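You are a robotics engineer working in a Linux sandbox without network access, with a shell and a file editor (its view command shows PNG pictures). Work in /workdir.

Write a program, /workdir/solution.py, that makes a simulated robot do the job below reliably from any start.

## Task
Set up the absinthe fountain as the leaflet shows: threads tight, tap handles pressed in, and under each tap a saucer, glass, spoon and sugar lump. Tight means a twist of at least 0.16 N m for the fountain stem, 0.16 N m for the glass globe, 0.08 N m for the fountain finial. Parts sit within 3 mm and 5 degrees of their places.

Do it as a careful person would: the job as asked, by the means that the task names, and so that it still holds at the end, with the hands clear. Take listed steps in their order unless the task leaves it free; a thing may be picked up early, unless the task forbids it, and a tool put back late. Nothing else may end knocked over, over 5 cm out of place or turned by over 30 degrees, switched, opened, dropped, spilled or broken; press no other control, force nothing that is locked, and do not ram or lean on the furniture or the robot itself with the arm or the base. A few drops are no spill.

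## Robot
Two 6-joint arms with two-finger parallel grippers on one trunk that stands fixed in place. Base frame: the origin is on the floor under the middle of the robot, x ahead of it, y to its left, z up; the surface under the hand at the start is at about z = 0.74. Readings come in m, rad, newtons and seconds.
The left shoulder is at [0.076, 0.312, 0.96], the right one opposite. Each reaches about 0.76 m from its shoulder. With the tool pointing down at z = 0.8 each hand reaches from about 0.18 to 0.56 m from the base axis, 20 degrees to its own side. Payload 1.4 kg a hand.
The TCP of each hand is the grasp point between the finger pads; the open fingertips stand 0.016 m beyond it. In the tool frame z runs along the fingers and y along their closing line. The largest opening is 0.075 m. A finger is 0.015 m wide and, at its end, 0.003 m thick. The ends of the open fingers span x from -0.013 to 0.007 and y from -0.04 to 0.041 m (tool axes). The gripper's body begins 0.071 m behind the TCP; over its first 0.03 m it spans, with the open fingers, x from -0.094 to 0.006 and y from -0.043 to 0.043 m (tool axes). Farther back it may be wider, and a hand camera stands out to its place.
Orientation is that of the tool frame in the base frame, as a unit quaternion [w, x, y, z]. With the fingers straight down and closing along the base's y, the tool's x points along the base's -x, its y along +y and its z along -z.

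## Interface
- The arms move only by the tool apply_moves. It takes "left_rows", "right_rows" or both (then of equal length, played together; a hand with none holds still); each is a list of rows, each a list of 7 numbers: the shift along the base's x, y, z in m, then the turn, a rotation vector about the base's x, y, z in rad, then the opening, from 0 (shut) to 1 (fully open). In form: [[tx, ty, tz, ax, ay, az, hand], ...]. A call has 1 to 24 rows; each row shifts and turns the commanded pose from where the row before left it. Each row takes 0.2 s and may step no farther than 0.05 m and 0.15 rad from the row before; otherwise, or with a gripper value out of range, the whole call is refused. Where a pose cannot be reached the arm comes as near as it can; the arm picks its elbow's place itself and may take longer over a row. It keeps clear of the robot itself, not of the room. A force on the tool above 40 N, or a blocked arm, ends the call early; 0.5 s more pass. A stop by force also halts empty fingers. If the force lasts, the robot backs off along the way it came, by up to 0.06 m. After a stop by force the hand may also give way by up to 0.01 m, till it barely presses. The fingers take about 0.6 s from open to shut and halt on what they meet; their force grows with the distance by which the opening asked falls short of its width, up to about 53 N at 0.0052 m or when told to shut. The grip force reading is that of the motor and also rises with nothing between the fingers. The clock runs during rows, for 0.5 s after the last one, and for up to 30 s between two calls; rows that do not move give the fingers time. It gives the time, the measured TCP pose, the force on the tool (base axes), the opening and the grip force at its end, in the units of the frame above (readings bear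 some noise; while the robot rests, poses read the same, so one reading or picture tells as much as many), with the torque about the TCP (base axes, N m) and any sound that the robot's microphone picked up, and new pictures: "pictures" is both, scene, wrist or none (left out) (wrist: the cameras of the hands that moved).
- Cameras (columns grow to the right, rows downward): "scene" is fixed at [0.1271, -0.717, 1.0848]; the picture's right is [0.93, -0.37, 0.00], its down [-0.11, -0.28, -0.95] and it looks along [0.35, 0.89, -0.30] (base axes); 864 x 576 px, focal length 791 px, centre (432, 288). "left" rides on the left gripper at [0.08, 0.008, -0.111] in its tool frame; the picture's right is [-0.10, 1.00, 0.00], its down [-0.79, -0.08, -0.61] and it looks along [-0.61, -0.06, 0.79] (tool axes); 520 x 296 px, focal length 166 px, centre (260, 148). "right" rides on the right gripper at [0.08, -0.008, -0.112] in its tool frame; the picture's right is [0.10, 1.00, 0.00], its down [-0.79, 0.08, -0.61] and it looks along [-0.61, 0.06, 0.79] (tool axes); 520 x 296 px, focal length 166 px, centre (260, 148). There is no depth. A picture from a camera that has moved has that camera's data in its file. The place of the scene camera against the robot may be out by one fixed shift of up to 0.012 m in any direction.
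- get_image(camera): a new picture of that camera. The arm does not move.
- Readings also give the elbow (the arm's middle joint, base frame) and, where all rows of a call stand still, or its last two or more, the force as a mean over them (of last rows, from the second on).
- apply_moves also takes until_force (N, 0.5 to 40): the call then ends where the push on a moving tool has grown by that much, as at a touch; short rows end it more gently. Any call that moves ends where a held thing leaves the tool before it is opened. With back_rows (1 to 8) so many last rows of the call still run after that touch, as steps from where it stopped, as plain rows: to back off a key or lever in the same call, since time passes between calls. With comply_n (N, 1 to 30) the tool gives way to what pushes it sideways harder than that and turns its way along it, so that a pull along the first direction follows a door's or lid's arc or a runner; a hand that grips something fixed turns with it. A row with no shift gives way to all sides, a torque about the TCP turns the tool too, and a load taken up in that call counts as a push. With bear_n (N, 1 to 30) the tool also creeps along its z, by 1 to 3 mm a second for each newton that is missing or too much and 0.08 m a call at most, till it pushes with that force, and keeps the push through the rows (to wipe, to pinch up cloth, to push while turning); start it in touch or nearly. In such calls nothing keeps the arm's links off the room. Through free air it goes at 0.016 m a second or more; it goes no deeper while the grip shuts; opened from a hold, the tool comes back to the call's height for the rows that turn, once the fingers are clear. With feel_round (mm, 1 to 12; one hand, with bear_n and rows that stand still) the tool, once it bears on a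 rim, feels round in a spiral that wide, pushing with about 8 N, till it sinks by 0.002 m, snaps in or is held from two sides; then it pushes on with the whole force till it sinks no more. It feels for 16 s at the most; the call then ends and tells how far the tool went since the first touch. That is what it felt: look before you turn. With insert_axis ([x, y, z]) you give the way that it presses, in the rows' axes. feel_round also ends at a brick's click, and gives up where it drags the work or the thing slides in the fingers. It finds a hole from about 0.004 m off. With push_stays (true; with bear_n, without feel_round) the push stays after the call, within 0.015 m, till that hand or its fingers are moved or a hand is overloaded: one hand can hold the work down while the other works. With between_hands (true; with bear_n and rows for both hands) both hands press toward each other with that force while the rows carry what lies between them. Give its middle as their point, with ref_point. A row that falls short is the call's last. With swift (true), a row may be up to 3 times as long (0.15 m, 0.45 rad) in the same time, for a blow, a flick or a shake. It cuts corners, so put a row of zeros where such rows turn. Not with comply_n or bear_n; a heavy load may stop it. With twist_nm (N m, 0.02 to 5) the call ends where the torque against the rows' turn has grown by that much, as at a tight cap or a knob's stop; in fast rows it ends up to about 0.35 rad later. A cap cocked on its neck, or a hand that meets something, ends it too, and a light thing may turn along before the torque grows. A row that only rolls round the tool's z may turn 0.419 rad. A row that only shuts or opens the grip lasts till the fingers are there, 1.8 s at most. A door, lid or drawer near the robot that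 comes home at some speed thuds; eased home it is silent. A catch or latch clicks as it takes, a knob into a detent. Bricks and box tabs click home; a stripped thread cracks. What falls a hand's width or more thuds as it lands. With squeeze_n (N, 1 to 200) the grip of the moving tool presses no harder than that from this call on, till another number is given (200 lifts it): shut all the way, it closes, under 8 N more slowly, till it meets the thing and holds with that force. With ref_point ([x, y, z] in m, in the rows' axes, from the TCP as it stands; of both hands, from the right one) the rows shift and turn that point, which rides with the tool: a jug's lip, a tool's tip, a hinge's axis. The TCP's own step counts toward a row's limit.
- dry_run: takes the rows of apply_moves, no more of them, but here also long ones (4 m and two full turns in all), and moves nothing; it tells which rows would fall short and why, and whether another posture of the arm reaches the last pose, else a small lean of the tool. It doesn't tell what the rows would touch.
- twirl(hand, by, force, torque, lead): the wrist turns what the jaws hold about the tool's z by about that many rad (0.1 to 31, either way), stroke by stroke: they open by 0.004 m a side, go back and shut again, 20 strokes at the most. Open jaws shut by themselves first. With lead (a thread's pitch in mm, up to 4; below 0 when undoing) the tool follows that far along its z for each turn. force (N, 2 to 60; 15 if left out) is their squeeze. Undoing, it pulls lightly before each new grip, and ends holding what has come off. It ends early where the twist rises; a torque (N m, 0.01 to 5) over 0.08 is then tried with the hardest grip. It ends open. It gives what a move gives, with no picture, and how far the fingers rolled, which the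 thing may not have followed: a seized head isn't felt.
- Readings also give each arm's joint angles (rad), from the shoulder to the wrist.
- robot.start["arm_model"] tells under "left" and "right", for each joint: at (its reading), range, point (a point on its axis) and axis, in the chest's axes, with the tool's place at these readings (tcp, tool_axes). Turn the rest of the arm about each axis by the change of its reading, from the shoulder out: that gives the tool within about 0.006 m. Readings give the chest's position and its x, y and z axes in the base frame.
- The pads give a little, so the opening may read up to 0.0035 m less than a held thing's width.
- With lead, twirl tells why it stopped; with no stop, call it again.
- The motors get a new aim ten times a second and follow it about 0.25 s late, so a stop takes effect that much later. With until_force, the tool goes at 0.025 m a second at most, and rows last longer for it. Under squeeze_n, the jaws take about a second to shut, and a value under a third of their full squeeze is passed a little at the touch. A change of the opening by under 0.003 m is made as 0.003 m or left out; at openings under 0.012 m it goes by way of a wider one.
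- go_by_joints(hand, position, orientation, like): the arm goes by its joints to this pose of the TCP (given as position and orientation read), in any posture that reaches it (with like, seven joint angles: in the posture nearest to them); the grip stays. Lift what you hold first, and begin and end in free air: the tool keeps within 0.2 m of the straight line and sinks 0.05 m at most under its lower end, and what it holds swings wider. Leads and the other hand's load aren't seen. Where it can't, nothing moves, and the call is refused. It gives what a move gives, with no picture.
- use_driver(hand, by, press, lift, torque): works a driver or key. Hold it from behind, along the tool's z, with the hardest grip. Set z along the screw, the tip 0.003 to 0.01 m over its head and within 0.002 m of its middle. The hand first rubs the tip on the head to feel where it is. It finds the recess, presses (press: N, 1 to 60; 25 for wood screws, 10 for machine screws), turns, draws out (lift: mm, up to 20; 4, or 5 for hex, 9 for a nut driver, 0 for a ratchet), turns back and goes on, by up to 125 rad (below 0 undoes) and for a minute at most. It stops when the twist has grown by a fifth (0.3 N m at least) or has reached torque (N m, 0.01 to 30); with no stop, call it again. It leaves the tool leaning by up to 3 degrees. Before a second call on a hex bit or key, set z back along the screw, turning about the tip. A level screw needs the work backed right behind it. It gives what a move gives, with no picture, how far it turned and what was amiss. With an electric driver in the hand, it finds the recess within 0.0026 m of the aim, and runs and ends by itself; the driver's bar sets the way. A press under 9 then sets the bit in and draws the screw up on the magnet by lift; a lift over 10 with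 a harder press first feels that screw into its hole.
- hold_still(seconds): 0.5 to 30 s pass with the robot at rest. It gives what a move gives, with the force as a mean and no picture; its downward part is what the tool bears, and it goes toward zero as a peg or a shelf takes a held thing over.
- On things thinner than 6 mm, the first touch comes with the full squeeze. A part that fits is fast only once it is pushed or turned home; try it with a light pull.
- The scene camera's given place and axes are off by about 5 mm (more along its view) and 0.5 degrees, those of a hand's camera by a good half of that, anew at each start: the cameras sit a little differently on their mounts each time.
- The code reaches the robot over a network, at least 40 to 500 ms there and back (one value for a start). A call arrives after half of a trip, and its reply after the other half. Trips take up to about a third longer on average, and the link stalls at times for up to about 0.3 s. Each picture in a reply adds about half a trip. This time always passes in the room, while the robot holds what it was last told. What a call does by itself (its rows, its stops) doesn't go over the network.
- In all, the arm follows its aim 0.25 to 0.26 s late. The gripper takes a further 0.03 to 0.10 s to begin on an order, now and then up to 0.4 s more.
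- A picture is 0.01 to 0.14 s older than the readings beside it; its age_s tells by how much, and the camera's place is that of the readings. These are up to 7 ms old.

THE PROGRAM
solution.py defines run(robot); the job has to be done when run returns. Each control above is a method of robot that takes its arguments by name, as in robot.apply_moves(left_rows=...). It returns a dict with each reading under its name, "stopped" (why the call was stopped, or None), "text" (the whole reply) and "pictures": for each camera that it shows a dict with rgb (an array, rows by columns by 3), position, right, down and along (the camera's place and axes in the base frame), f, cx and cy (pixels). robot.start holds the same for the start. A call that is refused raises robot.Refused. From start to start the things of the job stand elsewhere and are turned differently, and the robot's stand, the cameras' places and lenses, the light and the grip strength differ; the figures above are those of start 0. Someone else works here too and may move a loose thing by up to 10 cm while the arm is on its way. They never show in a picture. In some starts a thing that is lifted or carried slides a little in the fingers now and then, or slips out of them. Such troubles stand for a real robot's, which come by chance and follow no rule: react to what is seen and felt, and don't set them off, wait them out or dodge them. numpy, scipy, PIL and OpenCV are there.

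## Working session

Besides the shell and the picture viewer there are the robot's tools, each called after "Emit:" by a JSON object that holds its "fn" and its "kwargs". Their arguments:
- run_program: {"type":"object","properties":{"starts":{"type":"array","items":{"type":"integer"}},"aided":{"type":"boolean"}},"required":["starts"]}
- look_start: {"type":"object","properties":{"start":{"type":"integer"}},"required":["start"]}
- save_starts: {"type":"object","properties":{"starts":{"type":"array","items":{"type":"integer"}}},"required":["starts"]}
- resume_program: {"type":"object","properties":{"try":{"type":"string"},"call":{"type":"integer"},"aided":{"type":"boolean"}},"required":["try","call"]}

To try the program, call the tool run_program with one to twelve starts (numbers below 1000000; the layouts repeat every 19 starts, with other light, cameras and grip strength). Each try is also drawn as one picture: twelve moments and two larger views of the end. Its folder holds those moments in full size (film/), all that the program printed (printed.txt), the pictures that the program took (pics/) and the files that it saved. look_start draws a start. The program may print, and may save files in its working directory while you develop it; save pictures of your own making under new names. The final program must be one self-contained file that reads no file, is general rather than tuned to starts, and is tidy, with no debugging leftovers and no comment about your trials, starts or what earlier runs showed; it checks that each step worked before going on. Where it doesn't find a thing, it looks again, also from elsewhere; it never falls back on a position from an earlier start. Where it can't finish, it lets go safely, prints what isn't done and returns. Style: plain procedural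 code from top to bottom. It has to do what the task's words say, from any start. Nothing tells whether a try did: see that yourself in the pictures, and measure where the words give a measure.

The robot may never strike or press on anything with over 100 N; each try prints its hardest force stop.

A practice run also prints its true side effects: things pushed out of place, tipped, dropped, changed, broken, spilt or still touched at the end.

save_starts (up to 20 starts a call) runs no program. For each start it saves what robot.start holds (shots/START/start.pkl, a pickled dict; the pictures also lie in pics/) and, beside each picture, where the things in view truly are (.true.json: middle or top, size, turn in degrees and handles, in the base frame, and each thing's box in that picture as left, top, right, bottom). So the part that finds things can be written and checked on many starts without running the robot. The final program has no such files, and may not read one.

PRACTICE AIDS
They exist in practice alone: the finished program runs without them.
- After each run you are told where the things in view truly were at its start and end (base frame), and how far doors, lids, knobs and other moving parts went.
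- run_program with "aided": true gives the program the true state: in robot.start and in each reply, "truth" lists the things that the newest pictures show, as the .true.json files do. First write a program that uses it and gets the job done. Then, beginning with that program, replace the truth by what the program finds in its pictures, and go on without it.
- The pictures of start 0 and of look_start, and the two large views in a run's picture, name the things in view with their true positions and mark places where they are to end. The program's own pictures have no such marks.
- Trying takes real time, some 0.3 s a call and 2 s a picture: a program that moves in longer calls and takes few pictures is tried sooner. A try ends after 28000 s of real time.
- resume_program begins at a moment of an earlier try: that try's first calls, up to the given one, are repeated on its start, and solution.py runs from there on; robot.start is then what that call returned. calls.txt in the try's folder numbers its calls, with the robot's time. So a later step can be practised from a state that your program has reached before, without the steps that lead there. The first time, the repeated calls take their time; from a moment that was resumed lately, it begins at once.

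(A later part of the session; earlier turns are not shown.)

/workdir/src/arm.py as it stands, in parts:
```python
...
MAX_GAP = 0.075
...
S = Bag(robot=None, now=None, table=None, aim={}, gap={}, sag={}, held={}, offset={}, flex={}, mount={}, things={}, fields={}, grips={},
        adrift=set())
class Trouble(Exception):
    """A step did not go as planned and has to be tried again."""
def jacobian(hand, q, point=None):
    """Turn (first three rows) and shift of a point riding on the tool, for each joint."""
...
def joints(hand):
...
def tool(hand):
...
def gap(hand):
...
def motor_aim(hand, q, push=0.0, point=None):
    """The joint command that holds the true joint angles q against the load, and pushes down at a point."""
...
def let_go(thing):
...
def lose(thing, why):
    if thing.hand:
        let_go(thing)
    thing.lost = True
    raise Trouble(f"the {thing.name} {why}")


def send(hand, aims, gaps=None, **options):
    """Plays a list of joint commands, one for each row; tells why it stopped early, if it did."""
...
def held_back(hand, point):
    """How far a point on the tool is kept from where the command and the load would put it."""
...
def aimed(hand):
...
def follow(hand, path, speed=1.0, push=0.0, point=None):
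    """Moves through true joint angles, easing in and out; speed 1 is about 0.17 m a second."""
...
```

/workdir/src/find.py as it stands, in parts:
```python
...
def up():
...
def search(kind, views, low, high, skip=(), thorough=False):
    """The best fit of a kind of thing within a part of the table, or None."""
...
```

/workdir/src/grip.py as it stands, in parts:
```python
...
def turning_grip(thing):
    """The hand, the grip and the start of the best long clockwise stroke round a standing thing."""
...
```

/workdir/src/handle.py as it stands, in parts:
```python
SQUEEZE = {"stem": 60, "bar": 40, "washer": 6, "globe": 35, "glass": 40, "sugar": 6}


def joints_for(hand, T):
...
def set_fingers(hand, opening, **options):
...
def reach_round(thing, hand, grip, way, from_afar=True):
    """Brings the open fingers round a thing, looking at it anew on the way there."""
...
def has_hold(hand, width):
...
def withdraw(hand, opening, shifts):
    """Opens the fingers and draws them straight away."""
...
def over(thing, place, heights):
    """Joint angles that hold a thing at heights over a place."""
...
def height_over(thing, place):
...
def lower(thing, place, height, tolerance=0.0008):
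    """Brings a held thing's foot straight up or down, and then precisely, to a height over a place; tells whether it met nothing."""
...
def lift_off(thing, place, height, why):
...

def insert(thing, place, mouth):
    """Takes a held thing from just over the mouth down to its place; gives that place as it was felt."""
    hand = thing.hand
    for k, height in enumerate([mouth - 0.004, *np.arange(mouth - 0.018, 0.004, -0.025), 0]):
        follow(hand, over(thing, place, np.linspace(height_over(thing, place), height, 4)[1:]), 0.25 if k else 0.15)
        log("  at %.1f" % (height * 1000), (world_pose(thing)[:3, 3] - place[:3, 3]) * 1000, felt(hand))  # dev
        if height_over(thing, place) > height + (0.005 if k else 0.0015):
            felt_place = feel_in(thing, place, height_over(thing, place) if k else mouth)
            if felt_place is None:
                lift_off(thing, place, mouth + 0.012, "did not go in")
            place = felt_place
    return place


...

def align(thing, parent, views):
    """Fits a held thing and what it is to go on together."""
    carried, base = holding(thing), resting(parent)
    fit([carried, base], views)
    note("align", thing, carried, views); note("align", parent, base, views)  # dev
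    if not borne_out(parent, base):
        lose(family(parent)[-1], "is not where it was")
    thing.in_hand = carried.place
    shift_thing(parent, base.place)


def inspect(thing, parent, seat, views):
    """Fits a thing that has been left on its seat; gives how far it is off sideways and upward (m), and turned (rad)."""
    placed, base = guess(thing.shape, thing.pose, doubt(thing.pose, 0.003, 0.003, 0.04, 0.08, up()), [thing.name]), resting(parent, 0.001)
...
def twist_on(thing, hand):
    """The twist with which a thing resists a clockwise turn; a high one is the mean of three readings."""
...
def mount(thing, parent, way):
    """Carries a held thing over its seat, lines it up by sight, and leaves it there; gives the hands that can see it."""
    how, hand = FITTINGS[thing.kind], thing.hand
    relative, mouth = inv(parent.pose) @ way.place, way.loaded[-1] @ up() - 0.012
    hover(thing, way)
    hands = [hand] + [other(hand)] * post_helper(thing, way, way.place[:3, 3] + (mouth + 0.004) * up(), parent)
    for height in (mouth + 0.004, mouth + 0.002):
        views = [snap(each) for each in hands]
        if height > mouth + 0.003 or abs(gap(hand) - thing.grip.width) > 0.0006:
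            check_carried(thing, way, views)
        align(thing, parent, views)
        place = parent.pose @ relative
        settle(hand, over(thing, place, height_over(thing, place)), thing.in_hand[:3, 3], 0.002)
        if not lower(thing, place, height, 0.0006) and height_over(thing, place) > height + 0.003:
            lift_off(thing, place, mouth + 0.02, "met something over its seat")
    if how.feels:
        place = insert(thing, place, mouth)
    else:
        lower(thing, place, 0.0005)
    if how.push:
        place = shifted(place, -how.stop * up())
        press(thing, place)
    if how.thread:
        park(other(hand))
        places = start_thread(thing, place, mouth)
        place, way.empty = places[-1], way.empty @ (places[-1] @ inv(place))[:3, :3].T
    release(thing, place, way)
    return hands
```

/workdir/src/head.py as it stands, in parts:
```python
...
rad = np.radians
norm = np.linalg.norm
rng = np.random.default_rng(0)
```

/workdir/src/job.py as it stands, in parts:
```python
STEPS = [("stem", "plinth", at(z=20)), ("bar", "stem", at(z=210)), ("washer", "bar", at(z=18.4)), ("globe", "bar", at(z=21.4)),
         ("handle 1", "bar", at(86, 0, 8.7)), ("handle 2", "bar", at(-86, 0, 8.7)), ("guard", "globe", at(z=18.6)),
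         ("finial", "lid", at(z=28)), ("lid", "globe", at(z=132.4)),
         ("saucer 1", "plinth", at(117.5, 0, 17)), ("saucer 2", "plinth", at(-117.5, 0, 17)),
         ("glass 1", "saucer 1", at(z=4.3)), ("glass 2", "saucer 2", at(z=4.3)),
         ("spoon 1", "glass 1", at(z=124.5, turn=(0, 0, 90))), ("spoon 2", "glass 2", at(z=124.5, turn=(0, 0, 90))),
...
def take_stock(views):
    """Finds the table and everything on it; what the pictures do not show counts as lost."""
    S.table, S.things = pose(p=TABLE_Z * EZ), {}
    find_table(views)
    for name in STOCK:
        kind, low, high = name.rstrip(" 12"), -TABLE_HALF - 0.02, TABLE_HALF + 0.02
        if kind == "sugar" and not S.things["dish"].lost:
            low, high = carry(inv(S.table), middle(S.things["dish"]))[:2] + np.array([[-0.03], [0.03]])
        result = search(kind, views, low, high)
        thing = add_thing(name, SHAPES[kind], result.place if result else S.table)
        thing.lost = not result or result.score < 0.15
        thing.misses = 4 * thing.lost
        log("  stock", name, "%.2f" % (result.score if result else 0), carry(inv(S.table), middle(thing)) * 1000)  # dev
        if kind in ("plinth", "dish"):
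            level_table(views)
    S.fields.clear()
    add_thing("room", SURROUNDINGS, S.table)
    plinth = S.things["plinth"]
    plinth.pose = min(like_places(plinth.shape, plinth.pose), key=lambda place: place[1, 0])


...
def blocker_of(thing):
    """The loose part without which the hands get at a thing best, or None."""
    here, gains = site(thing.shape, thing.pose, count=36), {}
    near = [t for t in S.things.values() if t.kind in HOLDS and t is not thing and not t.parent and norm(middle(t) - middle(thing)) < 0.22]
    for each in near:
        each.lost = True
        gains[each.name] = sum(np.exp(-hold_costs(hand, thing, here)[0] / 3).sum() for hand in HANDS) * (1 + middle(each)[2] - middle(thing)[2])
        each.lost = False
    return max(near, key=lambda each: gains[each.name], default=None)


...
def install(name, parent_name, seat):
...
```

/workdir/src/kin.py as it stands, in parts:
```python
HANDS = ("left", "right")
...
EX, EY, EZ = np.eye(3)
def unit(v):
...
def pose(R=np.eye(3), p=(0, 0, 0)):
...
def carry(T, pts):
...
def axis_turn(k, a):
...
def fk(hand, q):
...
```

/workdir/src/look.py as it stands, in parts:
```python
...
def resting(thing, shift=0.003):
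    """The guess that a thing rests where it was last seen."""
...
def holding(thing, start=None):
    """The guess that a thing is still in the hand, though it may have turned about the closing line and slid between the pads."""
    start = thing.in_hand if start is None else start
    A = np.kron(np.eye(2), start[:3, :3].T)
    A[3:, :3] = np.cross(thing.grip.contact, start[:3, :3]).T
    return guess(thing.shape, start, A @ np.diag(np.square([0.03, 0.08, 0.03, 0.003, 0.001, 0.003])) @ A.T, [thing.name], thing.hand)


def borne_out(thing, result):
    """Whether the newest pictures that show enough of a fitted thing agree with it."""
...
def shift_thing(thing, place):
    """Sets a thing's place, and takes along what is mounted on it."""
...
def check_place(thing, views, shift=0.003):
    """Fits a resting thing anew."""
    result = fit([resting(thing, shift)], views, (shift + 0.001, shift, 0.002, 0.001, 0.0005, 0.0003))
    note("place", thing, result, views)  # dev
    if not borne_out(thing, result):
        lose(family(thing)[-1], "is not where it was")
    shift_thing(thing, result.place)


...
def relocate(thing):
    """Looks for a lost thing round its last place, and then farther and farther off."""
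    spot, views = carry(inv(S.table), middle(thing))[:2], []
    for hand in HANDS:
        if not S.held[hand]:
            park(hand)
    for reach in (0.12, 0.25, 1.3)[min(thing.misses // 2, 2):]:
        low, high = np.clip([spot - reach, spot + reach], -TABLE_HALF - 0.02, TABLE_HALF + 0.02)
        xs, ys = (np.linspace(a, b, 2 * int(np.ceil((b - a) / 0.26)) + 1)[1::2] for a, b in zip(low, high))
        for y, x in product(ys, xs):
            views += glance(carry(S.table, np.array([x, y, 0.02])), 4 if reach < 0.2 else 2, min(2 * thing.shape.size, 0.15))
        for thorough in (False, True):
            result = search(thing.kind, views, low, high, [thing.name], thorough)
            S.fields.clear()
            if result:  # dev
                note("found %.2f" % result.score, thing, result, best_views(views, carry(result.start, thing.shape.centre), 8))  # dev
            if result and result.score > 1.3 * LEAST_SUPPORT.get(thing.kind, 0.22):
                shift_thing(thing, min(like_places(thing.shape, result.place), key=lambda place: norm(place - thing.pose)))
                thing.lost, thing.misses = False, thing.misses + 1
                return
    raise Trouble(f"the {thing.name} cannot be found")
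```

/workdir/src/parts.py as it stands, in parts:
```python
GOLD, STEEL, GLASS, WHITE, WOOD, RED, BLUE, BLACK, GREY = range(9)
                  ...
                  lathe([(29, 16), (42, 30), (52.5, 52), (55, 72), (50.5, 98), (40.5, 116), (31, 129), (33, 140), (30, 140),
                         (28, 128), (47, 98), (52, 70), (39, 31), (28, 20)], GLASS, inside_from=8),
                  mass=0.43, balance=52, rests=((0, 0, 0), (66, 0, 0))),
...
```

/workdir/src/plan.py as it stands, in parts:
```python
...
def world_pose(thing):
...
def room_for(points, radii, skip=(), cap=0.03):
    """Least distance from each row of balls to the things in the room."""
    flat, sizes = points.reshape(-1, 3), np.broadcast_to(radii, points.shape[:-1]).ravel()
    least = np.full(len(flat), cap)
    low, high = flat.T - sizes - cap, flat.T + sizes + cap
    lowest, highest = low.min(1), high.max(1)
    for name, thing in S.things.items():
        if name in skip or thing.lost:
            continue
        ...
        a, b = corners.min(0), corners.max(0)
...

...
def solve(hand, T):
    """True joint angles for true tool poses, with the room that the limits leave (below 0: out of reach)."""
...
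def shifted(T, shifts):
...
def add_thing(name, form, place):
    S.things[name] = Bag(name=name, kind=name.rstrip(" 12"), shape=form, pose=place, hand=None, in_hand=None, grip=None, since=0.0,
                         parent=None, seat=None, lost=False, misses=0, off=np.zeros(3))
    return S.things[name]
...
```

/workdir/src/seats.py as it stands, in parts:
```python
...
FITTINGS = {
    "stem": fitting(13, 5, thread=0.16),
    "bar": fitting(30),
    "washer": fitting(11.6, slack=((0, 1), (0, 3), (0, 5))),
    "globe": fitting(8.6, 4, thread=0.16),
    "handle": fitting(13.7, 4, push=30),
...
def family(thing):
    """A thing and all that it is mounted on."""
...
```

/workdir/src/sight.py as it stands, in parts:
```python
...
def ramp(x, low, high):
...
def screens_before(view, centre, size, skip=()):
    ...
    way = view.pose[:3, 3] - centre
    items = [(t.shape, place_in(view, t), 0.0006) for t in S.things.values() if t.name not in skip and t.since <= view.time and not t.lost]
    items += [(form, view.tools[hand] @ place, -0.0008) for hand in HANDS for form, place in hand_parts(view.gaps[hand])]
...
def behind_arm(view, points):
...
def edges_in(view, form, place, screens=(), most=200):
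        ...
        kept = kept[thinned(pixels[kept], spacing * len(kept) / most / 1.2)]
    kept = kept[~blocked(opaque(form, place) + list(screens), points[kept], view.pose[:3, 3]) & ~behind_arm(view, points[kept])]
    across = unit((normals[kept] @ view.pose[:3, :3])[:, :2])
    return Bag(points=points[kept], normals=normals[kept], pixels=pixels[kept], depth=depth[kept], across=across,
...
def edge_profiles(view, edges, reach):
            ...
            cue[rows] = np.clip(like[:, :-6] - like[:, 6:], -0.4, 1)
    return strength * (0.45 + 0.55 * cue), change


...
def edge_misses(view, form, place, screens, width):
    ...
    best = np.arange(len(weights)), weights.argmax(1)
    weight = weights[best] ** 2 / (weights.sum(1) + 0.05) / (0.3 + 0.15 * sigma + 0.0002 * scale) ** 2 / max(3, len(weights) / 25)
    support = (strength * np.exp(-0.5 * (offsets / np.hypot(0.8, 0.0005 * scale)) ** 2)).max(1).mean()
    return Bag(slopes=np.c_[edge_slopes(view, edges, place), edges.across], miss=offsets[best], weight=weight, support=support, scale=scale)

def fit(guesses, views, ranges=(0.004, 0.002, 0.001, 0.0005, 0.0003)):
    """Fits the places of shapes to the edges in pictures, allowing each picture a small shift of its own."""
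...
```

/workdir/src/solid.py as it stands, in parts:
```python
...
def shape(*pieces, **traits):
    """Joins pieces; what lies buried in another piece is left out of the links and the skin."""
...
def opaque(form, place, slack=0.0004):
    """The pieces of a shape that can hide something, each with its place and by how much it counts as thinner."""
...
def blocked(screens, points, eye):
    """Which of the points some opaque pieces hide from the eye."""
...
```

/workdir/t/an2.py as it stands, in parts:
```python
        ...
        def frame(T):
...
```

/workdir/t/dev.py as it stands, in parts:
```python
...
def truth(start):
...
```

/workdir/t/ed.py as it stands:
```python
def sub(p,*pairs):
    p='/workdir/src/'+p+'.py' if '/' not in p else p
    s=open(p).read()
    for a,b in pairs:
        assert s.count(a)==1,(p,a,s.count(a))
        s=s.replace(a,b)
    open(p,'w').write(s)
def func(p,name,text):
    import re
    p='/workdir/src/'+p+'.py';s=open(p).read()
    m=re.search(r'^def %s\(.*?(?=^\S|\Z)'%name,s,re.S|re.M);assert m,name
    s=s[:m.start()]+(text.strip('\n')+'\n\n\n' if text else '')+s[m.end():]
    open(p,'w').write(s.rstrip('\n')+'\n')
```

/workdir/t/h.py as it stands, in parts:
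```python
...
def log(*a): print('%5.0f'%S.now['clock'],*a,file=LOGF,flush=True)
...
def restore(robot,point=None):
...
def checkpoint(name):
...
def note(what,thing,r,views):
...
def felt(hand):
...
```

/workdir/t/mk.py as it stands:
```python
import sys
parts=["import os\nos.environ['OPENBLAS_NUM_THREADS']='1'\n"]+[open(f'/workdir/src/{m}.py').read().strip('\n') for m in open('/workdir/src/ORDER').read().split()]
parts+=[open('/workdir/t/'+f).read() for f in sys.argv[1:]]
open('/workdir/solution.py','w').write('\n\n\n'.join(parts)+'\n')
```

```bash
cd /workdir
cat > t/e1.py <<'E'
exec(open('/workdir/t/ed.py').read())
sub('parts',("""(28, 128), (47, 98), (52, 70), (39, 31), (28, 20)], GLASS, inside_from=8),""","""(28, 128), (37.5, 114.5), (47.3, 97), (51.7, 72), (49.3, 53), (39.5, 32), (28, 20)], GLASS, inside_from=15),"""))
sub('sight',("""    weight = weights[best] ** 2 / (weights.sum(1) + 0.05) / (0.3 + 0.15 * sigma + 0.0002 * scale) ** 2 / max(3, len(weights) / 25)
""","""    glassy = edges.materials == GLASS
    trust = np.where(glassy, 0.1 / max(3, glassy.sum() / 25), 1 / max(3, (~glassy).sum() / 25))
    weight = trust * weights[best] ** 2 / (weights.sum(1) + 0.05) / (0.3 + 0.15 * sigma + 0.0002 * scale) ** 2
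"""))
sub('look',("[0.03, 0.08, 0.03, 0.003, 0.001, 0.003]","[0.015, 0.03, 0.015, 0.002, 0.001, 0.002]"))
func('arm','settle','''def nudge(hand, goal, point, step):
    """Adds a step to the joint command, and with it what a point that rides on the tool still lacks of its place at the goal."""
    q = joints(hand)
    here = carry(fk(hand, q), point)
    J = jacobian(hand, q, here)[3:]
    lack = carry(fk(hand, goal), point) - here - J @ step
    step = step + np.r_[np.linalg.solve(J[:, :3].T @ J[:, :3] + 0.002 * np.eye(3), 0.9 * J[:, :3].T @ lack), 0, 0, 0]
    send(hand, [aimed(hand) + np.clip(step, -0.04, 0.04)] * 2)


def settle(hand, goal, point=np.zeros(3), tolerance=0.0008, tries=7):
    """Brings a point that rides on the tool precisely to where it is at the goal's true joint angles; gives up if something is in the way."""
    for turn in range(tries):
        q = joints(hand)
        miss, step = carry(fk(hand, goal), point) - carry(fk(hand, q), point), (goal - q) * (np.abs(goal - q) > 0.012)
        if norm(miss) < tolerance * (1 + turn / 10) and np.abs(step).max() < 0.025:
            break
        if held_back(hand, point) @ unit(miss) > 0.011:
            log("  settle blocked", miss * 1000, held_back(hand, point) * 1000, felt(hand))  # dev
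            follow(hand, q, 0.25)
            return False
        nudge(hand, goal, point, step)
    S.sag[hand] = S.sag[hand] + aimed(hand) - motor_aim(hand, goal)
    return True
''')
func('handle','feel_in','''def creep(thing, place, bottom):
    """Lowers a held thing in short, corrected steps to a height over a place, or till it rests on something; gives where its foot got."""
    top = height_over(thing, place)
    heights = np.linspace(top, bottom, max(int((top - bottom) / 0.0017), 0) + 2)
    goals = over(thing, place, heights)
    for last, goal, height in zip(goals, goals[1:], heights[1:]):
        nudge(thing.hand, goal, thing.in_hand[:3, 3], goal - last)
        if height_over(thing, place) > height + 0.0035:
            break
    return world_pose(thing)[:3, 3]


def feel_in(thing, place, mouth):
    """Dabs a held thing on the likeliest spots round its place till it sinks past the mouth; gives the place as it was felt, or None."""
    spots = np.r_[np.zeros((1, 2)), 0.0013 * rng.normal(size=(400, 2))] @ S.table[:3, :2].T
    odds, spot = np.ones(len(spots)), spots[0]
    for _ in range(7):
        foot = creep(thing, shifted(place, spot), max(mouth - 0.007, -0.003)) - place[:3, 3]
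        aside = foot - (foot @ up()) * up()
        log("  dab", spot * 1000, foot * 1000, "mouth %.1f" % (mouth * 1000), felt(thing.hand))  # dev
        if foot @ up() < mouth - 0.0025:
            return shifted(place, (aside + spot) / 2)
        odds *= 0.15 + 0.85 * ramp(norm(spots - aside, axis=1), 0.0007, 0.0016)
        spot = spots[((norm(spots - spots[:, None], axis=2) < 0.001) @ odds).argmax()]
        lower(thing, shifted(place, spot), foot @ up() + 0.003)
    return None
''')
func('handle','insert','''def insert(thing, place, mouth):
    """Takes a held thing from just over the mouth down to its place; gives that place as it was felt."""
    felt_place = feel_in(thing, place, mouth)
    for height in [*np.arange(mouth - 0.018, 0.004, -0.025), 0]:
        if felt_place is not None and height_over(thing, place) > height + 0.002:
            follow(thing.hand, over(thing, felt_place, np.linspace(height_over(thing, place), height, 4)[1:]), 0.25)
            log("  at %.1f" % (height * 1000), (world_pose(thing)[:3, 3] - place[:3, 3]) * 1000, felt(thing.hand))  # dev
            if height_over(thing, place) > height + 0.005:
                felt_place = feel_in(thing, felt_place, height_over(thing, place))
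    if felt_place is None:
        lift_off(thing, place, mouth + 0.012, "did not go in")
    return felt_place
''')
sub('handle',("    for height in (mouth + 0.004, mouth + 0.002):","    for height in (mouth + 0.004, mouth + 0.0029):"))
E
python3 t/e1.py; python3 t/a3.py | grep -v "g2\|foot"
```

```text
30 was [ 6.488  6.252 -0.177]
    old plain [ 0.9 -0.8  2.5] [0.2  0.28]
    old best  [ 0.9 -0.8  2.5] [-0.4  0.1  0. ] [0.2  0.28] bar d[-1.1 -0.3 -0.5] r[-0.01 -0.02  0.15]
34 was [ 6.656  7.349 -0.205]
    old plain [ 1.   1.9 -0. ] [0.22 0.19]
    old best  [ 1.3 -0.4  2.3] [-0.3 -0.3  0. ] [0.21 0.24] bar d[-0.5  0.  -0.5] r[ 0.02 -0.01  0.12]
39 was [6.651 6.901 0.646]
    old plain [1.1 0.1 2.5] [0.2 0.3]
    old best  [ 1.  -0.   2.5] [-0.2 -0.   0. ] [0.2  0.31] bar d[-1.  -0.1 -0.4] r[-0.03  0.   -0.27]
43 was [3.359 6.211 0.988]
    old plain [-0.1 -0.1  2.4] [0.19 0.31]
    old best  [1.6 0.4 2.3] [-0.1 -0.4  0. ] [0.19 0.32] bar d[-0.4 -0.1 -0.2] r[-0.02  0.    0.14]
```

```bash
cd /workdir; cat > t/e2.py <<'E'
exec(open('/workdir/t/ed.py').read())
sub('sight',("""    return strength * (0.45 + 0.55 * cue), change
""","""    return strength * (0.45 + 0.55 * cue), change
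"""),
("""    kept = kept[~blocked(opaque(form, place) + list(screens), points[kept], view.pose[:3, 3]) & ~behind_arm(view, points[kept])]
""","""    u, v = np.int32(pixels[kept] + 0.5).T
    kept = kept[(materials[kept] != GLASS) | (view.rgb[v, u].min(1) < 230)]
    kept = kept[~blocked(opaque(form, place) + list(screens), points[kept], view.pose[:3, 3]) & ~behind_arm(view, points[kept])]
"""),
("""    support = (strength * np.exp(-0.5 * (offsets / np.hypot(0.8, 0.0005 * scale)) ** 2)).max(1).mean()
""","""    support = np.average((strength * np.exp(-0.5 * (offsets / np.hypot(0.8, 0.0005 * scale)) ** 2)).max(1), weights=1 - 0.7 * glassy)
"""),
("and not t.lost]","and not t.absent]"))
sub('plan',("if name in skip or thing.lost:","if name in skip or thing.absent:"),("lost=False, misses=0","lost=False, absent=False, misses=0"))
sub('arm',("""    if thing.hand:
        let_go(thing)
    thing.lost = True""","""    thing.lost, thing.absent = True, bool(thing.hand)
    if thing.hand:
        let_go(thing)"""))
sub('job',("thing.lost = not result or","thing.lost = thing.absent = not result or"),("each.lost = True","each.absent = True"),("each.lost = False","each.absent = False"))
sub('look',("thing.lost, thing.misses = False, thing.misses + 1","thing.lost, thing.absent, thing.misses = False, False, thing.misses + 1"),
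("""    if not borne_out(thing, result):
        lose(family(thing)[-1], "is not where it was")
    shift_thing(thing, result.place)""","""    if borne_out(thing, result):
        shift_thing(thing, result.place)
    elif not (thing.parent and GLASS in thing.shape.paints):
        lose(family(thing)[-1], "is not where it was")"""),
("search(thing.kind, views, low, high, [thing.name], thorough)","search(thing.kind, views, low, high, [t.name for t in S.things.values() if family(t)[-1] is thing], thorough)"))
func('handle','align','''def align(thing, parent, views):
    """Fits a held thing and what it is to go on together, starting from several heights."""
    pairs = [(holding(thing), resting(parent)) for _ in range(3)]
    for (carried, base), lift in zip(pairs, (0, 0.003, -0.003)):
        carried.place = carried.start @ pose(p=lift * EZ)
        fit([carried, base], views)
    carried, base = max(pairs, key=lambda pair: pair[0].support + pair[1].support)
    note("align", thing, carried, views); note("align", parent, base, views)  # dev
    if not borne_out(parent, base):
        lose(family(parent)[-1], "is not where it was")
    thing.in_hand = carried.place
    shift_thing(parent, base.place)
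''')
E
python3 t/e2.py; cat >> t/h.py <<'E'
def tr(*names):
    r=S.robot.apply_moves(left_rows=[[0,0,0,0,0,0,S.gap['left']/MAX_GAP]],pictures='scene');S.now=r
    return ' '.join('%s %s %s/%s'%(t['name'].split()[-1],(np.array(t['centre'])*1000).astype(int),t.get('yaw'),t.get('tilt')) for t in r.get('truth',[]) if t['name'].split()[-1] in names)
E
cat > t/x18.py <<'E'
def tighten(thing):
    N=('plinth','bar','globe')
    st=turning_grip(thing);hand,grip,angles=st.hand,st.grip,st.angles;log(hand,len(angles),grip.contact*1000,'pitch %.0f' % np.degrees(np.arcsin(-grip.frame[2, 2])),tr(*N))
    reach_round(thing,hand,grip,st)
    total=0;firm=0
    for count in range(16):
        set_fingers(hand,0,squeeze_n=8);log('shut',felt(hand),tr(*N))
        if gap(hand)<.05: break
        q=joints_for(hand,thing.pose@pose(axis_turn(2,-angles))@grip.frame)
        if total<rad(850):
            follow(hand,q,0.8,1,thing.pose[:3,3]);log('stroke',count,(tool(hand)[:3, 3] - fk(hand, q[-1])[:3, 3]) * 1000,felt(hand));last=len(q)-1
        else:
            for last in range(1,len(q)):
                follow(hand,q[last],0.5,1,thing.pose[:3,3]);tw=twist_on(thing,hand)
                log('  step',last,'%.2f'%tw,(tool(hand)[:3, 3] - fk(hand, q[last])[:3, 3]) * 1000,felt(hand),tr(*N) if tw>.08 or last%5==0 else '')
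                firm+=tw>.18
                if firm>3 or tw>.36: break
        total+=angles[last];thing.pose=shifted(thing.pose,-0.0002*angles[last]*up())
        set_fingers(hand,grip.opening);follow(hand,joints_for(hand,thing.pose@pose(axis_turn(2,-angles[:last+1][::-1]))@grip.frame),0.9)
        if firm: break
        settle(hand,joints_for(hand,thing.pose@grip.frame),tolerance=0.0015,tries=2)
        if rad(700)<total<rad(1000): checkpoint('near%d'%count)
    log(tr(*N));withdraw(hand,grip.opening,st.empty);raise RuntimeError
def main(robot):
    restore(robot,'/workdir/runs/025_start3/cp_bar.pkl');S.adrift=set(HANDS)
    for n,p,seat in STEPS[2:4]: install(n,p,seat)
E
python3 t/mk.py h.py x18.py
```

```text
(no output)
```

Emit:
{"fn": "resume_program", "kwargs": {"try": "025_start3", "call": 264, "aided": true}}

```text
start 3: the program ran to its end; ended at 1005 s after 199 calls; force stops 0; side effects: none; picture: runs/029_start3/film.png
truly, at the start (base frame, m): marble plinth middle [0.444, 0.275, 0.756], turned -93.0 degrees; tap bar middle [0.307, 0.257, 0.777], turned -102.0 degrees; rubber washer middle [0.306, 0.457, 0.757], turned -79.0 degrees; ice guard middle [0.455, -0.071, 0.796], turned 166.0 degrees; fountain lid middle [0.538, -0.276, 0.758], turned -125.0 degrees; bistro saucer middle [0.341, 0.729, 0.75], turned 118.0 degrees; absinthe glass middle [0.629, 0.566, 0.802], turned 93.0 degrees; absinthe spoon middle [0.494, 0.593, 0.753], turned 169.0 degrees; sugar lump middle [0.374, -0.245, 0.752], turned -130.0 degrees; bistro saucer middle [0.49, 0.728, 0.75], turned -174.0 degrees; absinthe glass middle [0.608, 0.681, 0.802], turned 0.0 degrees; absinthe spoon middle [0.479, 0.514, 0.753], turned 169.0 degrees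; sugar lump middle [0.359, -0.276, 0.752], turned -100.0 degrees; fountain stem middle [0.685, 0.487, 0.86], turned -84.0 degrees; glass globe middle [0.624, -0.062, 0.81], turned -96.0 degrees; fountain finial middle [0.304, 0.069, 0.751], turned 120.0 degrees
truly, at the end (base frame, m): marble plinth middle [0.444, 0.276, 0.756], turned -93.0 degrees; tap bar middle [0.444, 0.276, 0.975], turned -93.0 degrees; ice guard middle [0.455, -0.071, 0.796], turned 166.0 degrees; fountain lid middle [0.538, -0.276, 0.758], turned -125.0 degrees; bistro saucer middle [0.341, 0.729, 0.75], turned 118.0 degrees; absinthe glass middle [0.629, 0.566, 0.802], turned 93.0 degrees; absinthe spoon middle [0.494, 0.593, 0.753], turned 169.0 degrees; sugar lump middle [0.374, -0.245, 0.752], turned -130.0 degrees; absinthe spoon middle [0.479, 0.514, 0.753], turned 169.0 degrees; sugar lump middle [0.359, -0.276, 0.752], turned -100.0 degrees; fountain stem middle [0.444, 0.276, 0.88], turned -78.0 degrees; glass globe middle [0.444, 0.276, 1.061], turned -73.0 degrees; fountain finial middle [0.304, 0.069, 0.751], turned 120.0 degrees; tap handle middle [0.438, 0.001, 0.748], turned -30.0 degrees; tap handle middle [0.472, -0.145, 0.748], turned 13.0 degrees; service coupe middle [0.35, -0.55, 0.799], turned -90.0 degrees
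ne 2353, in run
    try: main(robot)
         ~~~~^^^^^^^
  File "solution.py", line 2387, in main
    for n,p,seat in STEPS[2:4]: install(n,p,seat)
                                ~~~~~~~^^^^^^^^^^
  File "solution.py", line 2279, in install
    if advance(thing, parent, seat, plan):
       ~~~~~~~^^^^^^^^^^^^^^^^^^^^^^^^^^^
  File "solution.py", line 2265, in advance
    hands = tighten(thing)
  File "solution.py", line 2384, in tighten
    log(tr(*N));withdraw(hand,grip.opening,st.empty);raise RuntimeError
                                                     ^^^^^^^^^^^^^^^^^^
RuntimeError
```

```bash
cd /workdir; cut -c1-210 runs/029_start3/log.txt | head -110
```

```text
  614 ===== washer left c3.2 at [0.  0.  1.5] w32/54 p69/69 to [443.3 276.4 991.8] final
  630   [0] place washer d[0.8 -0.1 -0.4] r[-0.  0.1 -0.1] sup [61] [75]
  633   [1] place washer d[-0.6 -0.1 -0. ] r[0.1 -0.1 0. ] sup [60 54] [74 85]
  637   [2] place washer d[-0. -0.1 -0. ] r[0.1 -0.2 0. ] sup [61 55 49] [71 88 98]
  642   shut, expected 31.6 F[ 0.  -0.  -0.2] M[-0.03, -0.01, -0.02] gap 30.7 grip 7
  645   [3] hold washer d[-0.3 -0.1 -0. ] r[-0. -0. 0.] sup [51] [94]
  662   [4] hold washer d[-0.5 0.1 0.8] r[-0.2 0.2 0.1] sup [44 28] [94 17]
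  662   [5] align washer d[-0.1 0.1 0.1] r[-0.1 0.  0. ] sup [45 28] [94 18]
  662   [7] align bar d[0.  0.5 -0.3] r[-0. -0. -0.1] sup [53 35] [187 141]
  670   [9] align washer d[0.2 -0.2 -0.1] r[-0.2 0.1 0.1] sup [41 34] [92 17]
  670   [11] align bar d[0.4 0.3 -0. ] r[-0. -0.  0.2] sup [53 29] [175 126]
  686   dab [0. 0. 0.] [-0.7 -1.3 -0.6] mouth 6.6 F[-0.8  0.4  1.9] M[0.03, 0.02, -0.02] gap 30.7 grip 6
  691   [13] inspect washer d[-1.1 0.2 -4.4] r[-0.9 1.4 0. ] sup [34 33] [93 40]
  691   [15] inspect bar d[0. -0.3 0.2] r[0. -0. -0.3] sup [49 32] [165 120]
  691   off [-1.4 -0.1  0.4] 1.7 deg
  691 checkpoint washer call 314 cpu 6
  691 ===== globe left c1.7 at [  0.    0.  137.7] w66/75 p31/31 to [443.8 277.2 993.5] final
  705   [17] place globe d[0.1 0. 0. ] r[-0. 0. -0.] sup [19] [227]
  708   [18] place globe d[0.4 0.7 0.1] r[-0. 0. -0.] sup [17 16] [227 240]
  713   [19] place globe d[2. -0.1 1.1] r[-0. -0.1 -0. ] sup [17 19 19] [230 238 277]
  716   shut, expected 65.6 F[-0.5  0.5  0.3] M[-0.04, 0.05, -0.02] gap 66.5 grip 35
  720   [20] hold globe d[-0.5 -0.1 -0.1] r[0. -0.1 -0.1] sup [23] [275]
  741   [21] hold globe d[-0.5 -0. -0.4] r[-0.  0.1 0. ] sup [45 39] [159 192]
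  741   [22] align globe d[-0.1 -0. -0.3] r[-0.  0.1 0. ] sup [45 38] [160 191]
  741   [24] align bar d[-0.9 0.2 -0.2] r[-0. -0. -0.2] sup [ 0 52] [  0 123]
  752   [26] align globe d[0. -0.  0.4] r[-0. -0.1 0. ] sup [47 37] [146 187]
  752   [28] align bar d[-0.1 -0.2 -0.1] r[-0. 0. 0.] sup [ 0 55] [  0 123]
  764   dab [0. 0. 0.] [4.6 0.4 1.2] mouth 4.6 F[ 3.7 -0.4 -2.9] M[0.34, 0.23, 0.08] gap 66.7 grip 36
  780   turned [-0.3 -3.5  1.6] F[-2.4 -3.5  2.4] M[0.14, -0.04, 0.09] gap 66.7 grip 35
  783   pulled [-1.8 -3.1  0.9] F[ 0.3  0.  -8.3] M[0.17, -0.06, 0.02] gap 66.5 grip 35
  789 checkpoint globe_started call 365 cpu 14
  790 left 11 [  0.    0.  137.1] pitch 6 plinth [444 276 756] -93.0/0 bar [444 276 975] -93.0/0 globe [ 444  276 1066] -132.0/0
  795   [30] place globe d[0. -0. -0.] r[-0. 0. -0.] sup [7] [12]
  798   [31] place globe d[-0.7 -0.3 0.2] r[0. -0. 0.] sup [ 9 31] [ 9 51]
  806   [32] place globe d[-0.4 -0.3 0.2] r[0. -0. 0.] sup [ 9 32 20] [  9  58 282]
  810 shut F[-0.  -0.1  0.3] M[0.0, 0.03, 0.04] gap 65.8 grip 6 plinth [444 276 756] -93.0/0 bar [444 276 975] -93.0/0 globe [ 444  276 1066] -131.0/0
  816 stroke 0 [-0.5 -1.6 -0.4] F[ 1.  -0.9  0.3] M[0.09, -0.14, 0.07] gap 65.5 grip 6
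  825 shut F[-0.1  0.5 -0.4] M[0.0, 0.09, -0.02] gap 66.0 grip 6 plinth [444 276 756] -93.0/0 bar [444 276 975] -93.0/0 globe [ 444  276 1065] 128.0/0
  831 stroke 1 [-0.4 -1.9 -0. ] F[-1.5 -3.7 -0.1] M[0.04, -0.08, 0.08] gap 66.0 grip 6
  840 shut F[-0.4  0.8  0. ] M[-0.01, 0.0, 0.03] gap 66.5 grip 7 plinth [444 276 756] -93.0/0 bar [444 276 975] -93.0/0 globe [ 444  276 1065] 28.0/0
  846 stroke 2 [-0.2 -2.   0.8] F[-0.9 -2.2 -0.2] M[0.02, -0.05, 0.0] gap 66.5 grip 6
  855 shut F[-0.5  0.7 -0.2] M[0.02, -0.01, 0.0] gap 66.7 grip 6 plinth [444 276 756] -93.0/0 bar [444 276 975] -93.0/0 globe [ 444  276 1064] -73.0/0
  860 stroke 3 [-0.9 -1.7  1.1] F[-2.7 -3.5  0.2] M[-0.01, -0.05, 0.11] gap 66.7 grip 6
  870 shut F[0.2 0.5 0.1] M[0.0, -0.03, -0.07] gap 66.7 grip 7 plinth [444 276 756] -93.0/0 bar [444 276 975] -93.0/0 globe [ 444  276 1064] -173.0/0
  875 stroke 4 [-0.1 -2.3  0. ] F[-1.1 -3.3 -0.6] M[0.06, -0.12, 0.04] gap 66.7 grip 6
  885 shut F[-0.3  0.6 -0.1] M[-0.03, 0.0, 0.0] gap 66.5 grip 6 plinth [444 276 756] -93.0/0 bar [444 276 975] -93.0/0 globe [ 444  276 1064] 87.0/0
  891 stroke 5 [-0.3 -2.2  0.3] F[-0.9 -2.   0.5] M[0.05, -0.11, 0.02] gap 66.5 grip 5
  900 shut F[-1.   0.6 -0.1] M[-0.04, 0.0, -0.08] gap 66.2 grip 6 plinth [444 276 756] -93.0/0 bar [444 276 975] -93.0/0 globe [ 444  276 1063] -13.0/0
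  906 stroke 6 [-0.9 -1.7  0.2] F[-2.4 -1.4 -0.2] M[0.12, -0.15, 0.03] gap 66.2 grip 6
  914 shut F[-0.5  0.3 -0. ] M[0.04, 0.0, 0.03] gap 65.5 grip 6 plinth [444 276 756] -93.0/0 bar [444 276 975] -93.0/0 globe [ 444  276 1063] -113.0/0
  920 stroke 7 [-0.7 -2.2  0.3] F[-0.7 -2.4 -0.1] M[-0.01, -0.04, 0.02] gap 65.5 grip 6
  926 checkpoint near7 call 419 cpu 15
  930 shut F[-0.7  0.6 -0.1] M[-0.01, 0.0, 0.02] gap 65.5 grip 6 plinth [444 276 756] -93.0/0 bar [444 276 975] -93.0/0 globe [ 444  276 1062] 147.0/0
  935 stroke 8 [-0.7 -1.9  1. ] F[ 0.1 -1.7 -0.4] M[0.08, -0.03, -0.05] gap 65.3 grip 6
  942 checkpoint near8 call 424 cpu 15
  944 shut F[-0.8  0.8 -0.7] M[0.01, -0.01, 0.03] gap 65.5 grip 7 plinth [444 276 756] -93.0/0 bar [444 276 975] -93.0/0 globe [ 444  276 1062] 46.0/0
  946   step 1 0.04 [0.4 1.6 0.7] F[ 0.3 -0.8  1.2] M[-0.01, 0.02, 0.04] gap 65.5 grip 6 
  948   step 2 0.04 [0.5 0.9 0.6] F[ 2.1 -0.4  1.3] M[0.02, -0.09, 0.04] gap 65.5 grip 6 
  950   step 3 -0.01 [0.7 0.  0.8] F[ 0.  -0.1  0.8] M[0.02, -0.03, -0.01] gap 65.5 grip 7 
  952   step 4 0.00 [ 0.5 -1.   0.4] F[0.3 0.2 0.7] M[0.01, 0.04, 0.0] gap 65.5 grip 6 
  955   step 5 0.02 [ 0.5 -0.   0.3] F[ 1.2 -0.4  0.6] M[0.07, -0.05, 0.02] gap 65.5 grip 6 plinth [444 276 756] -93.0/0 bar [444 276 975] -93.0/0 globe [ 444  276 1062] -4.0/0
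  957   step 6 0.04 [ 0.6 -0.2  0.2] F[ 0.8 -0.7  0.9] M[0.01, -0.01, 0.04] gap 65.5 grip 6 
  959   step 7 0.01 [ 0.4 -0.9  0.4] F[ 0.  -0.7 -0.5] M[0.08, -0.08, 0.01] gap 65.5 grip 6 
  961   step 8 0.05 [ 0.1 -1.5 -0. ] F[-0.3 -1.1  0.7] M[0.0, 0.01, 0.05] gap 65.5 grip 6 
  963   step 9 -0.01 [-0.3 -1.8  0.2] F[-1.2 -2.8  0.5] M[0.01, -0.04, -0.01] gap 65.5 grip 6 
  967   step 10 0.11 [-0.5 -1.9  0.3] F[-0.6 -2.2  0.3] M[0.07, -0.15, 0.04] gap 65.5 grip 6 plinth [444 276 756] -93.0/0 bar [444 277 975] -93.0/0 globe [ 444  276 1061] -55.0/0
  977 shut F[-0.1  0.4  0.2] M[-0.04, -0.02, 0.05] gap 65.8 grip 6 plinth [444 276 756] -93.0/0 bar [444 276 975] -93.0/0 globe [ 444  276 1061] -55.0/0
  979   step 1 0.04 [-0.4  1.3  0.7] F[ 0.  -0.8  1.9] M[-0.06, 0.04, 0.04] gap 65.8 grip 6 
  983   step 2 0.26 [-0.   1.4  0.4] F[ 0.8 -2.   1.2] M[0.02, 0.04, 0.25] gap 65.8 grip 6 plinth [444 276 756] -93.0/0 bar [444 277 975] -93.0/0 globe [ 444  276 1061] -73.0/0
  988   step 3 0.35 [3.1 0.9 0. ] F[ 5.2 -1.1  1.3] M[0.09, 0.1, 0.37] gap 66.2 grip 10 plinth [444 276 756] -93.0/0 bar [444 276 975] -93.0/0 globe [ 444  276 1061] -73.0/0
  991   step 4 0.00 [ 3.8 -0.9 -0.2] F[ 3.   0.2 -0.6] M[-0.1, -0.07, 0.0] gap 65.5 grip 5 
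  996   step 5 0.39 [ 2.9  0.4 -1. ] F[ 4.  -1.9  1.1] M[0.05, 0.09, 0.35] gap 66.2 grip 9 plinth [444 276 756] -93.0/0 bar [444 276 975] -93.0/0 globe [ 444  276 1061] -74.0/0
 1001 plinth [444 276 756] -93.0/0 bar [444 276 975] -93.0/0 globe [ 444  276 1061] -73.0/0
 1005 Traceback (most recent call last):
  File "solution.py", line 2353, in run
    try: main(robot)
         ~~~~^^^^^^^
  File "solution.py", line 2387, in main
    for n,p,seat in STEPS[2:4]: install(n,p,seat)
                                ~~~~~~~^^^^^^^^^^
  File "solution.py", line 2279, in install
    if advance(thing, parent, seat, plan):
       ~~~~~~~^^^^^^^^^^^^^^^^^^^^^^^^^^^
  File "solution.py", line 2265, in advance
    hands = tighten(thing)
  File "solution.py", line 2384, in tighten
    log(tr(*N));withdraw(hand,grip.opening,st.empty);raise RuntimeError
                                                     ^^^^^^^^^^^^^^^^^^
RuntimeError

 1005 end cpu 15
```

```bash
cd /workdir
cat > t/e3.py <<'E'
exec(open('/workdir/t/ed.py').read())
func('handle','creep','''def creep(thing, place, bottom):
    """Lowers a held thing in short, corrected steps till it is down at a height over a place or rests on something.

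    It gives how far aside its foot was at the last free step.
    """
    top = height_over(thing, place)
    heights = np.linspace(top, bottom - 0.003, max(int((top - bottom) / 0.0017), 0) + 4)
    goals, foot = over(thing, place, heights), world_pose(thing)[:3, 3] - place[:3, 3]
    for last, goal, height in zip(goals, goals[1:], heights[1:]):
        free = height_over(thing, place)
        nudge(thing.hand, goal, thing.in_hand[:3, 3], goal - last)
        if height_over(thing, place) < free - 0.001:
            foot = world_pose(thing)[:3, 3] - place[:3, 3]
        if not bottom < height_over(thing, place) < height + 0.0035:
            break
    return foot - (foot @ up()) * up()
''')
func('handle','feel_in','''def feel_in(thing, place, mouth):
    """Dabs a held thing on the likeliest spots round its place till it sinks past the mouth; gives the place as it was felt, or None."""
    spots = 0.0013 * rng.normal(size=(400, 2)) @ S.table[:3, :2].T
    odds, spot = np.ones(len(spots)), np.zeros(3)
    for _ in range(7):
        aside = spot + creep(thing, shifted(place, spot), mouth - 0.003)
        log("  dab", spot * 1000, aside * 1000, "h %.1f mouth %.1f" % (height_over(thing, place) * 1000, mouth * 1000), felt(thing.hand))  # dev
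        if height_over(thing, place) < mouth - 0.0025:
            return shifted(place, (spot + aside * (thing.grip.contact[2] < 0.06)) / 2)
        odds *= 0.15 + 0.85 * ramp(norm(spots - aside, axis=1), 0.0007, 0.0016)
        spot = spots[((norm(spots - spots[:, None], axis=2) < 0.001) @ odds).argmax()]
        lower(thing, shifted(place, spot), height_over(thing, place) + 0.003)
    return None
''')
func('handle','tighten','''def tighten(thing):
    """Screws a started part down, stroke by stroke, till it has twice stood firm against well over the twist that it needs.

    The fingers squeeze so lightly that they slip before the work is moved.
    """
    how, stroke = FITTINGS[thing.kind], turning_grip(thing)
    hand, grip, twists, firm = stroke.hand, stroke.grip, [], 0
    log("===== tighten", thing.name, hand, "c%.1f" % stroke.cost, grip.contact * 1000, len(stroke.angles), "pitch %.0f" % np.degrees(np.arcsin(-grip.frame[2, 2])))  # dev
    reach_round(thing, hand, grip, stroke)
    push, seat = 10 if thing.kind == "finial" else 1, thing.parent.pose @ thing.seat
    for _ in range(int(40 / stroke.angles[-1])):
        slips = (np.array(twists) > 0.12).sum()
        set_fingers(hand, 0, squeeze_n=min(TWIST_GRIP[thing.kind] / grip.width * 1.06 ** min(slips, 8), 60))
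        if not has_hold(hand, grip.width):
            break
        sink = np.clip(0.0002 * stroke.angles, 0, max(height_over(thing, seat), 0))
        q = joints_for(hand, thing.pose @ pose(axis_turn(2, -stroke.angles), -np.outer(sink, EZ)) @ grip.frame)
        for first in range(1, len(q), 2):
            last = min(first + 1, len(q) - 1)
            follow(hand, q[first:last + 1], 0.8, push, thing.pose[:3, 3])
            twists.append(twist_on(thing, hand))
            firm += twists[-1] > 1.25 * how.thread + np.clip(np.median(twists), 0, 0.05)
            if firm == 2:
                break
        log("  stroke", " ".join("%.2f" % t for t in twists[-(last + 1) // 2:]), (tool(hand)[:3, 3] - fk(hand, q[last])[:3, 3]) * 1000, felt(hand))  # dev
        follow(hand, q[last], 0.25)
        thing.pose = shifted(thing.pose, -sink[last] * up())
        set_fingers(hand, grip.opening)
        follow(hand, joints_for(hand, thing.pose @ pose(axis_turn(2, -stroke.angles[last::-1])) @ grip.frame), 0.9)
        if firm == 2:
            break
        settle(hand, joints_for(hand, thing.pose @ grip.frame), tolerance=0.0015, tries=2)
    withdraw(hand, grip.opening, stroke.empty)
    if firm < 2:
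        raise Trouble(f"the {thing.name} did not come tight")
    return [hand]
''')
sub('handle',('''"sugar": 6}
''','''"sugar": 6}
TWIST_GRIP = {"stem": 1.4, "globe": 0.47, "finial": 1.0}
'''))
E
python3 t/e3.py; cat > t/x20.py <<'E'
def main(robot):
    restore(robot,'/workdir/runs/029_start3/cp_near8.pkl')
    g=S.things['globe'];withdraw(g.hand or 'left',.075,np.outer([.01,.03,.06],-tool('left')[:3,2]))
    for n,p,seat in STEPS[3:9]:
        install(n,p,seat);log(tr('bar','plinth','handle',n.split()[0]))
E
python3 t/mk.py h.py x20.py
```

```text
(no output)
```

Emit:
{"fn": "resume_program", "kwargs": {"try": "029_start3", "call": 424, "aided": true}}

```text
start 3: the program ran to its end; ended at 3683 s after 1072 calls; force stops 0; side effects: none; picture: runs/030_start3/film.png
truly, at the start (base frame, m): marble plinth middle [0.444, 0.275, 0.756], turned -93.0 degrees; tap bar middle [0.307, 0.257, 0.777], turned -102.0 degrees; rubber washer middle [0.306, 0.457, 0.757], turned -79.0 degrees; ice guard middle [0.455, -0.071, 0.796], turned 166.0 degrees; fountain lid middle [0.538, -0.276, 0.758], turned -125.0 degrees; bistro saucer middle [0.341, 0.729, 0.75], turned 118.0 degrees; absinthe glass middle [0.629, 0.566, 0.802], turned 93.0 degrees; absinthe spoon middle [0.494, 0.593, 0.753], turned 169.0 degrees; sugar lump middle [0.374, -0.245, 0.752], turned -130.0 degrees; bistro saucer middle [0.49, 0.728, 0.75], turned -174.0 degrees; absinthe glass middle [0.608, 0.681, 0.802], turned 0.0 degrees; absinthe spoon middle [0.479, 0.514, 0.753], turned 169.0 degrees; sugar lump middle [0.359, -0.276, 0.752], turned -100.0 degrees; fountain stem middle [0.685, 0.487, 0.86], turned -84.0 degrees; glass globe middle [0.624, -0.062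, 0.81], turned -96.0 degrees; fountain finial middle [0.304, 0.069, 0.751], turned 120.0 degrees
truly, at the end (base frame, m): marble plinth middle [0.444, 0.276, 0.756], turned -93.0 degrees; tap bar middle [0.444, 0.275, 0.975], turned -99.0 degrees; ice guard middle [0.455, -0.071, 0.796], turned 166.0 degrees; fountain lid middle [0.538, -0.276, 0.758], turned -125.0 degrees; bistro saucer middle [0.341, 0.729, 0.75], turned 118.0 degrees; absinthe glass middle [0.629, 0.566, 0.802], turned 93.0 degrees; absinthe spoon middle [0.494, 0.593, 0.753], turned 169.0 degrees; sugar lump middle [0.374, -0.245, 0.752], turned -130.0 degrees; bistro saucer middle [0.49, 0.728, 0.75], turned -174.0 degrees; absinthe glass middle [0.608, 0.681, 0.802], turned 0.0 degrees; absinthe spoon middle [0.479, 0.514, 0.753], turned 169.0 degrees; sugar lump middle [0.359, -0.276, 0.752], turned -100.0 degrees; fountain stem middle [0.444, 0.276, 0.88], turned -74.0 degrees; glass globe middle [0.444, 0.276, 1.061], turned -66.0 degrees; fountain finial middle [0.304, 0.069, 0.751], turned 120.0 degrees; tap handle middle [0.431, 0.191, 0.996], turned 81.0 degrees
k (most recent call last):
  File "solution.py", line 2366, in run
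    try: main(robot)
         ~~~~^^^^^^^
  File "solution.py", line 2379, in main
    install(n,p,seat);log(tr('bar','plinth','handle',n.split()[0]))
    ~~~~~~~^^^^^^^^^^
  File "solution.py", line 2292, in install
    if advance(thing, parent, seat, plan):
       ~~~~~~~^^^^^^^^^^^^^^^^^^^^^^^^^^^
  File "solution.py", line 2261, in advance
    relocate(each)
    ~~~~~~~~^^^^^^
  File "solution.py", line 1861, in relocate
    raise Trouble(f"the {thing.name} cannot be found")
<run_path>.Trouble: the handle 1 cannot be found
```

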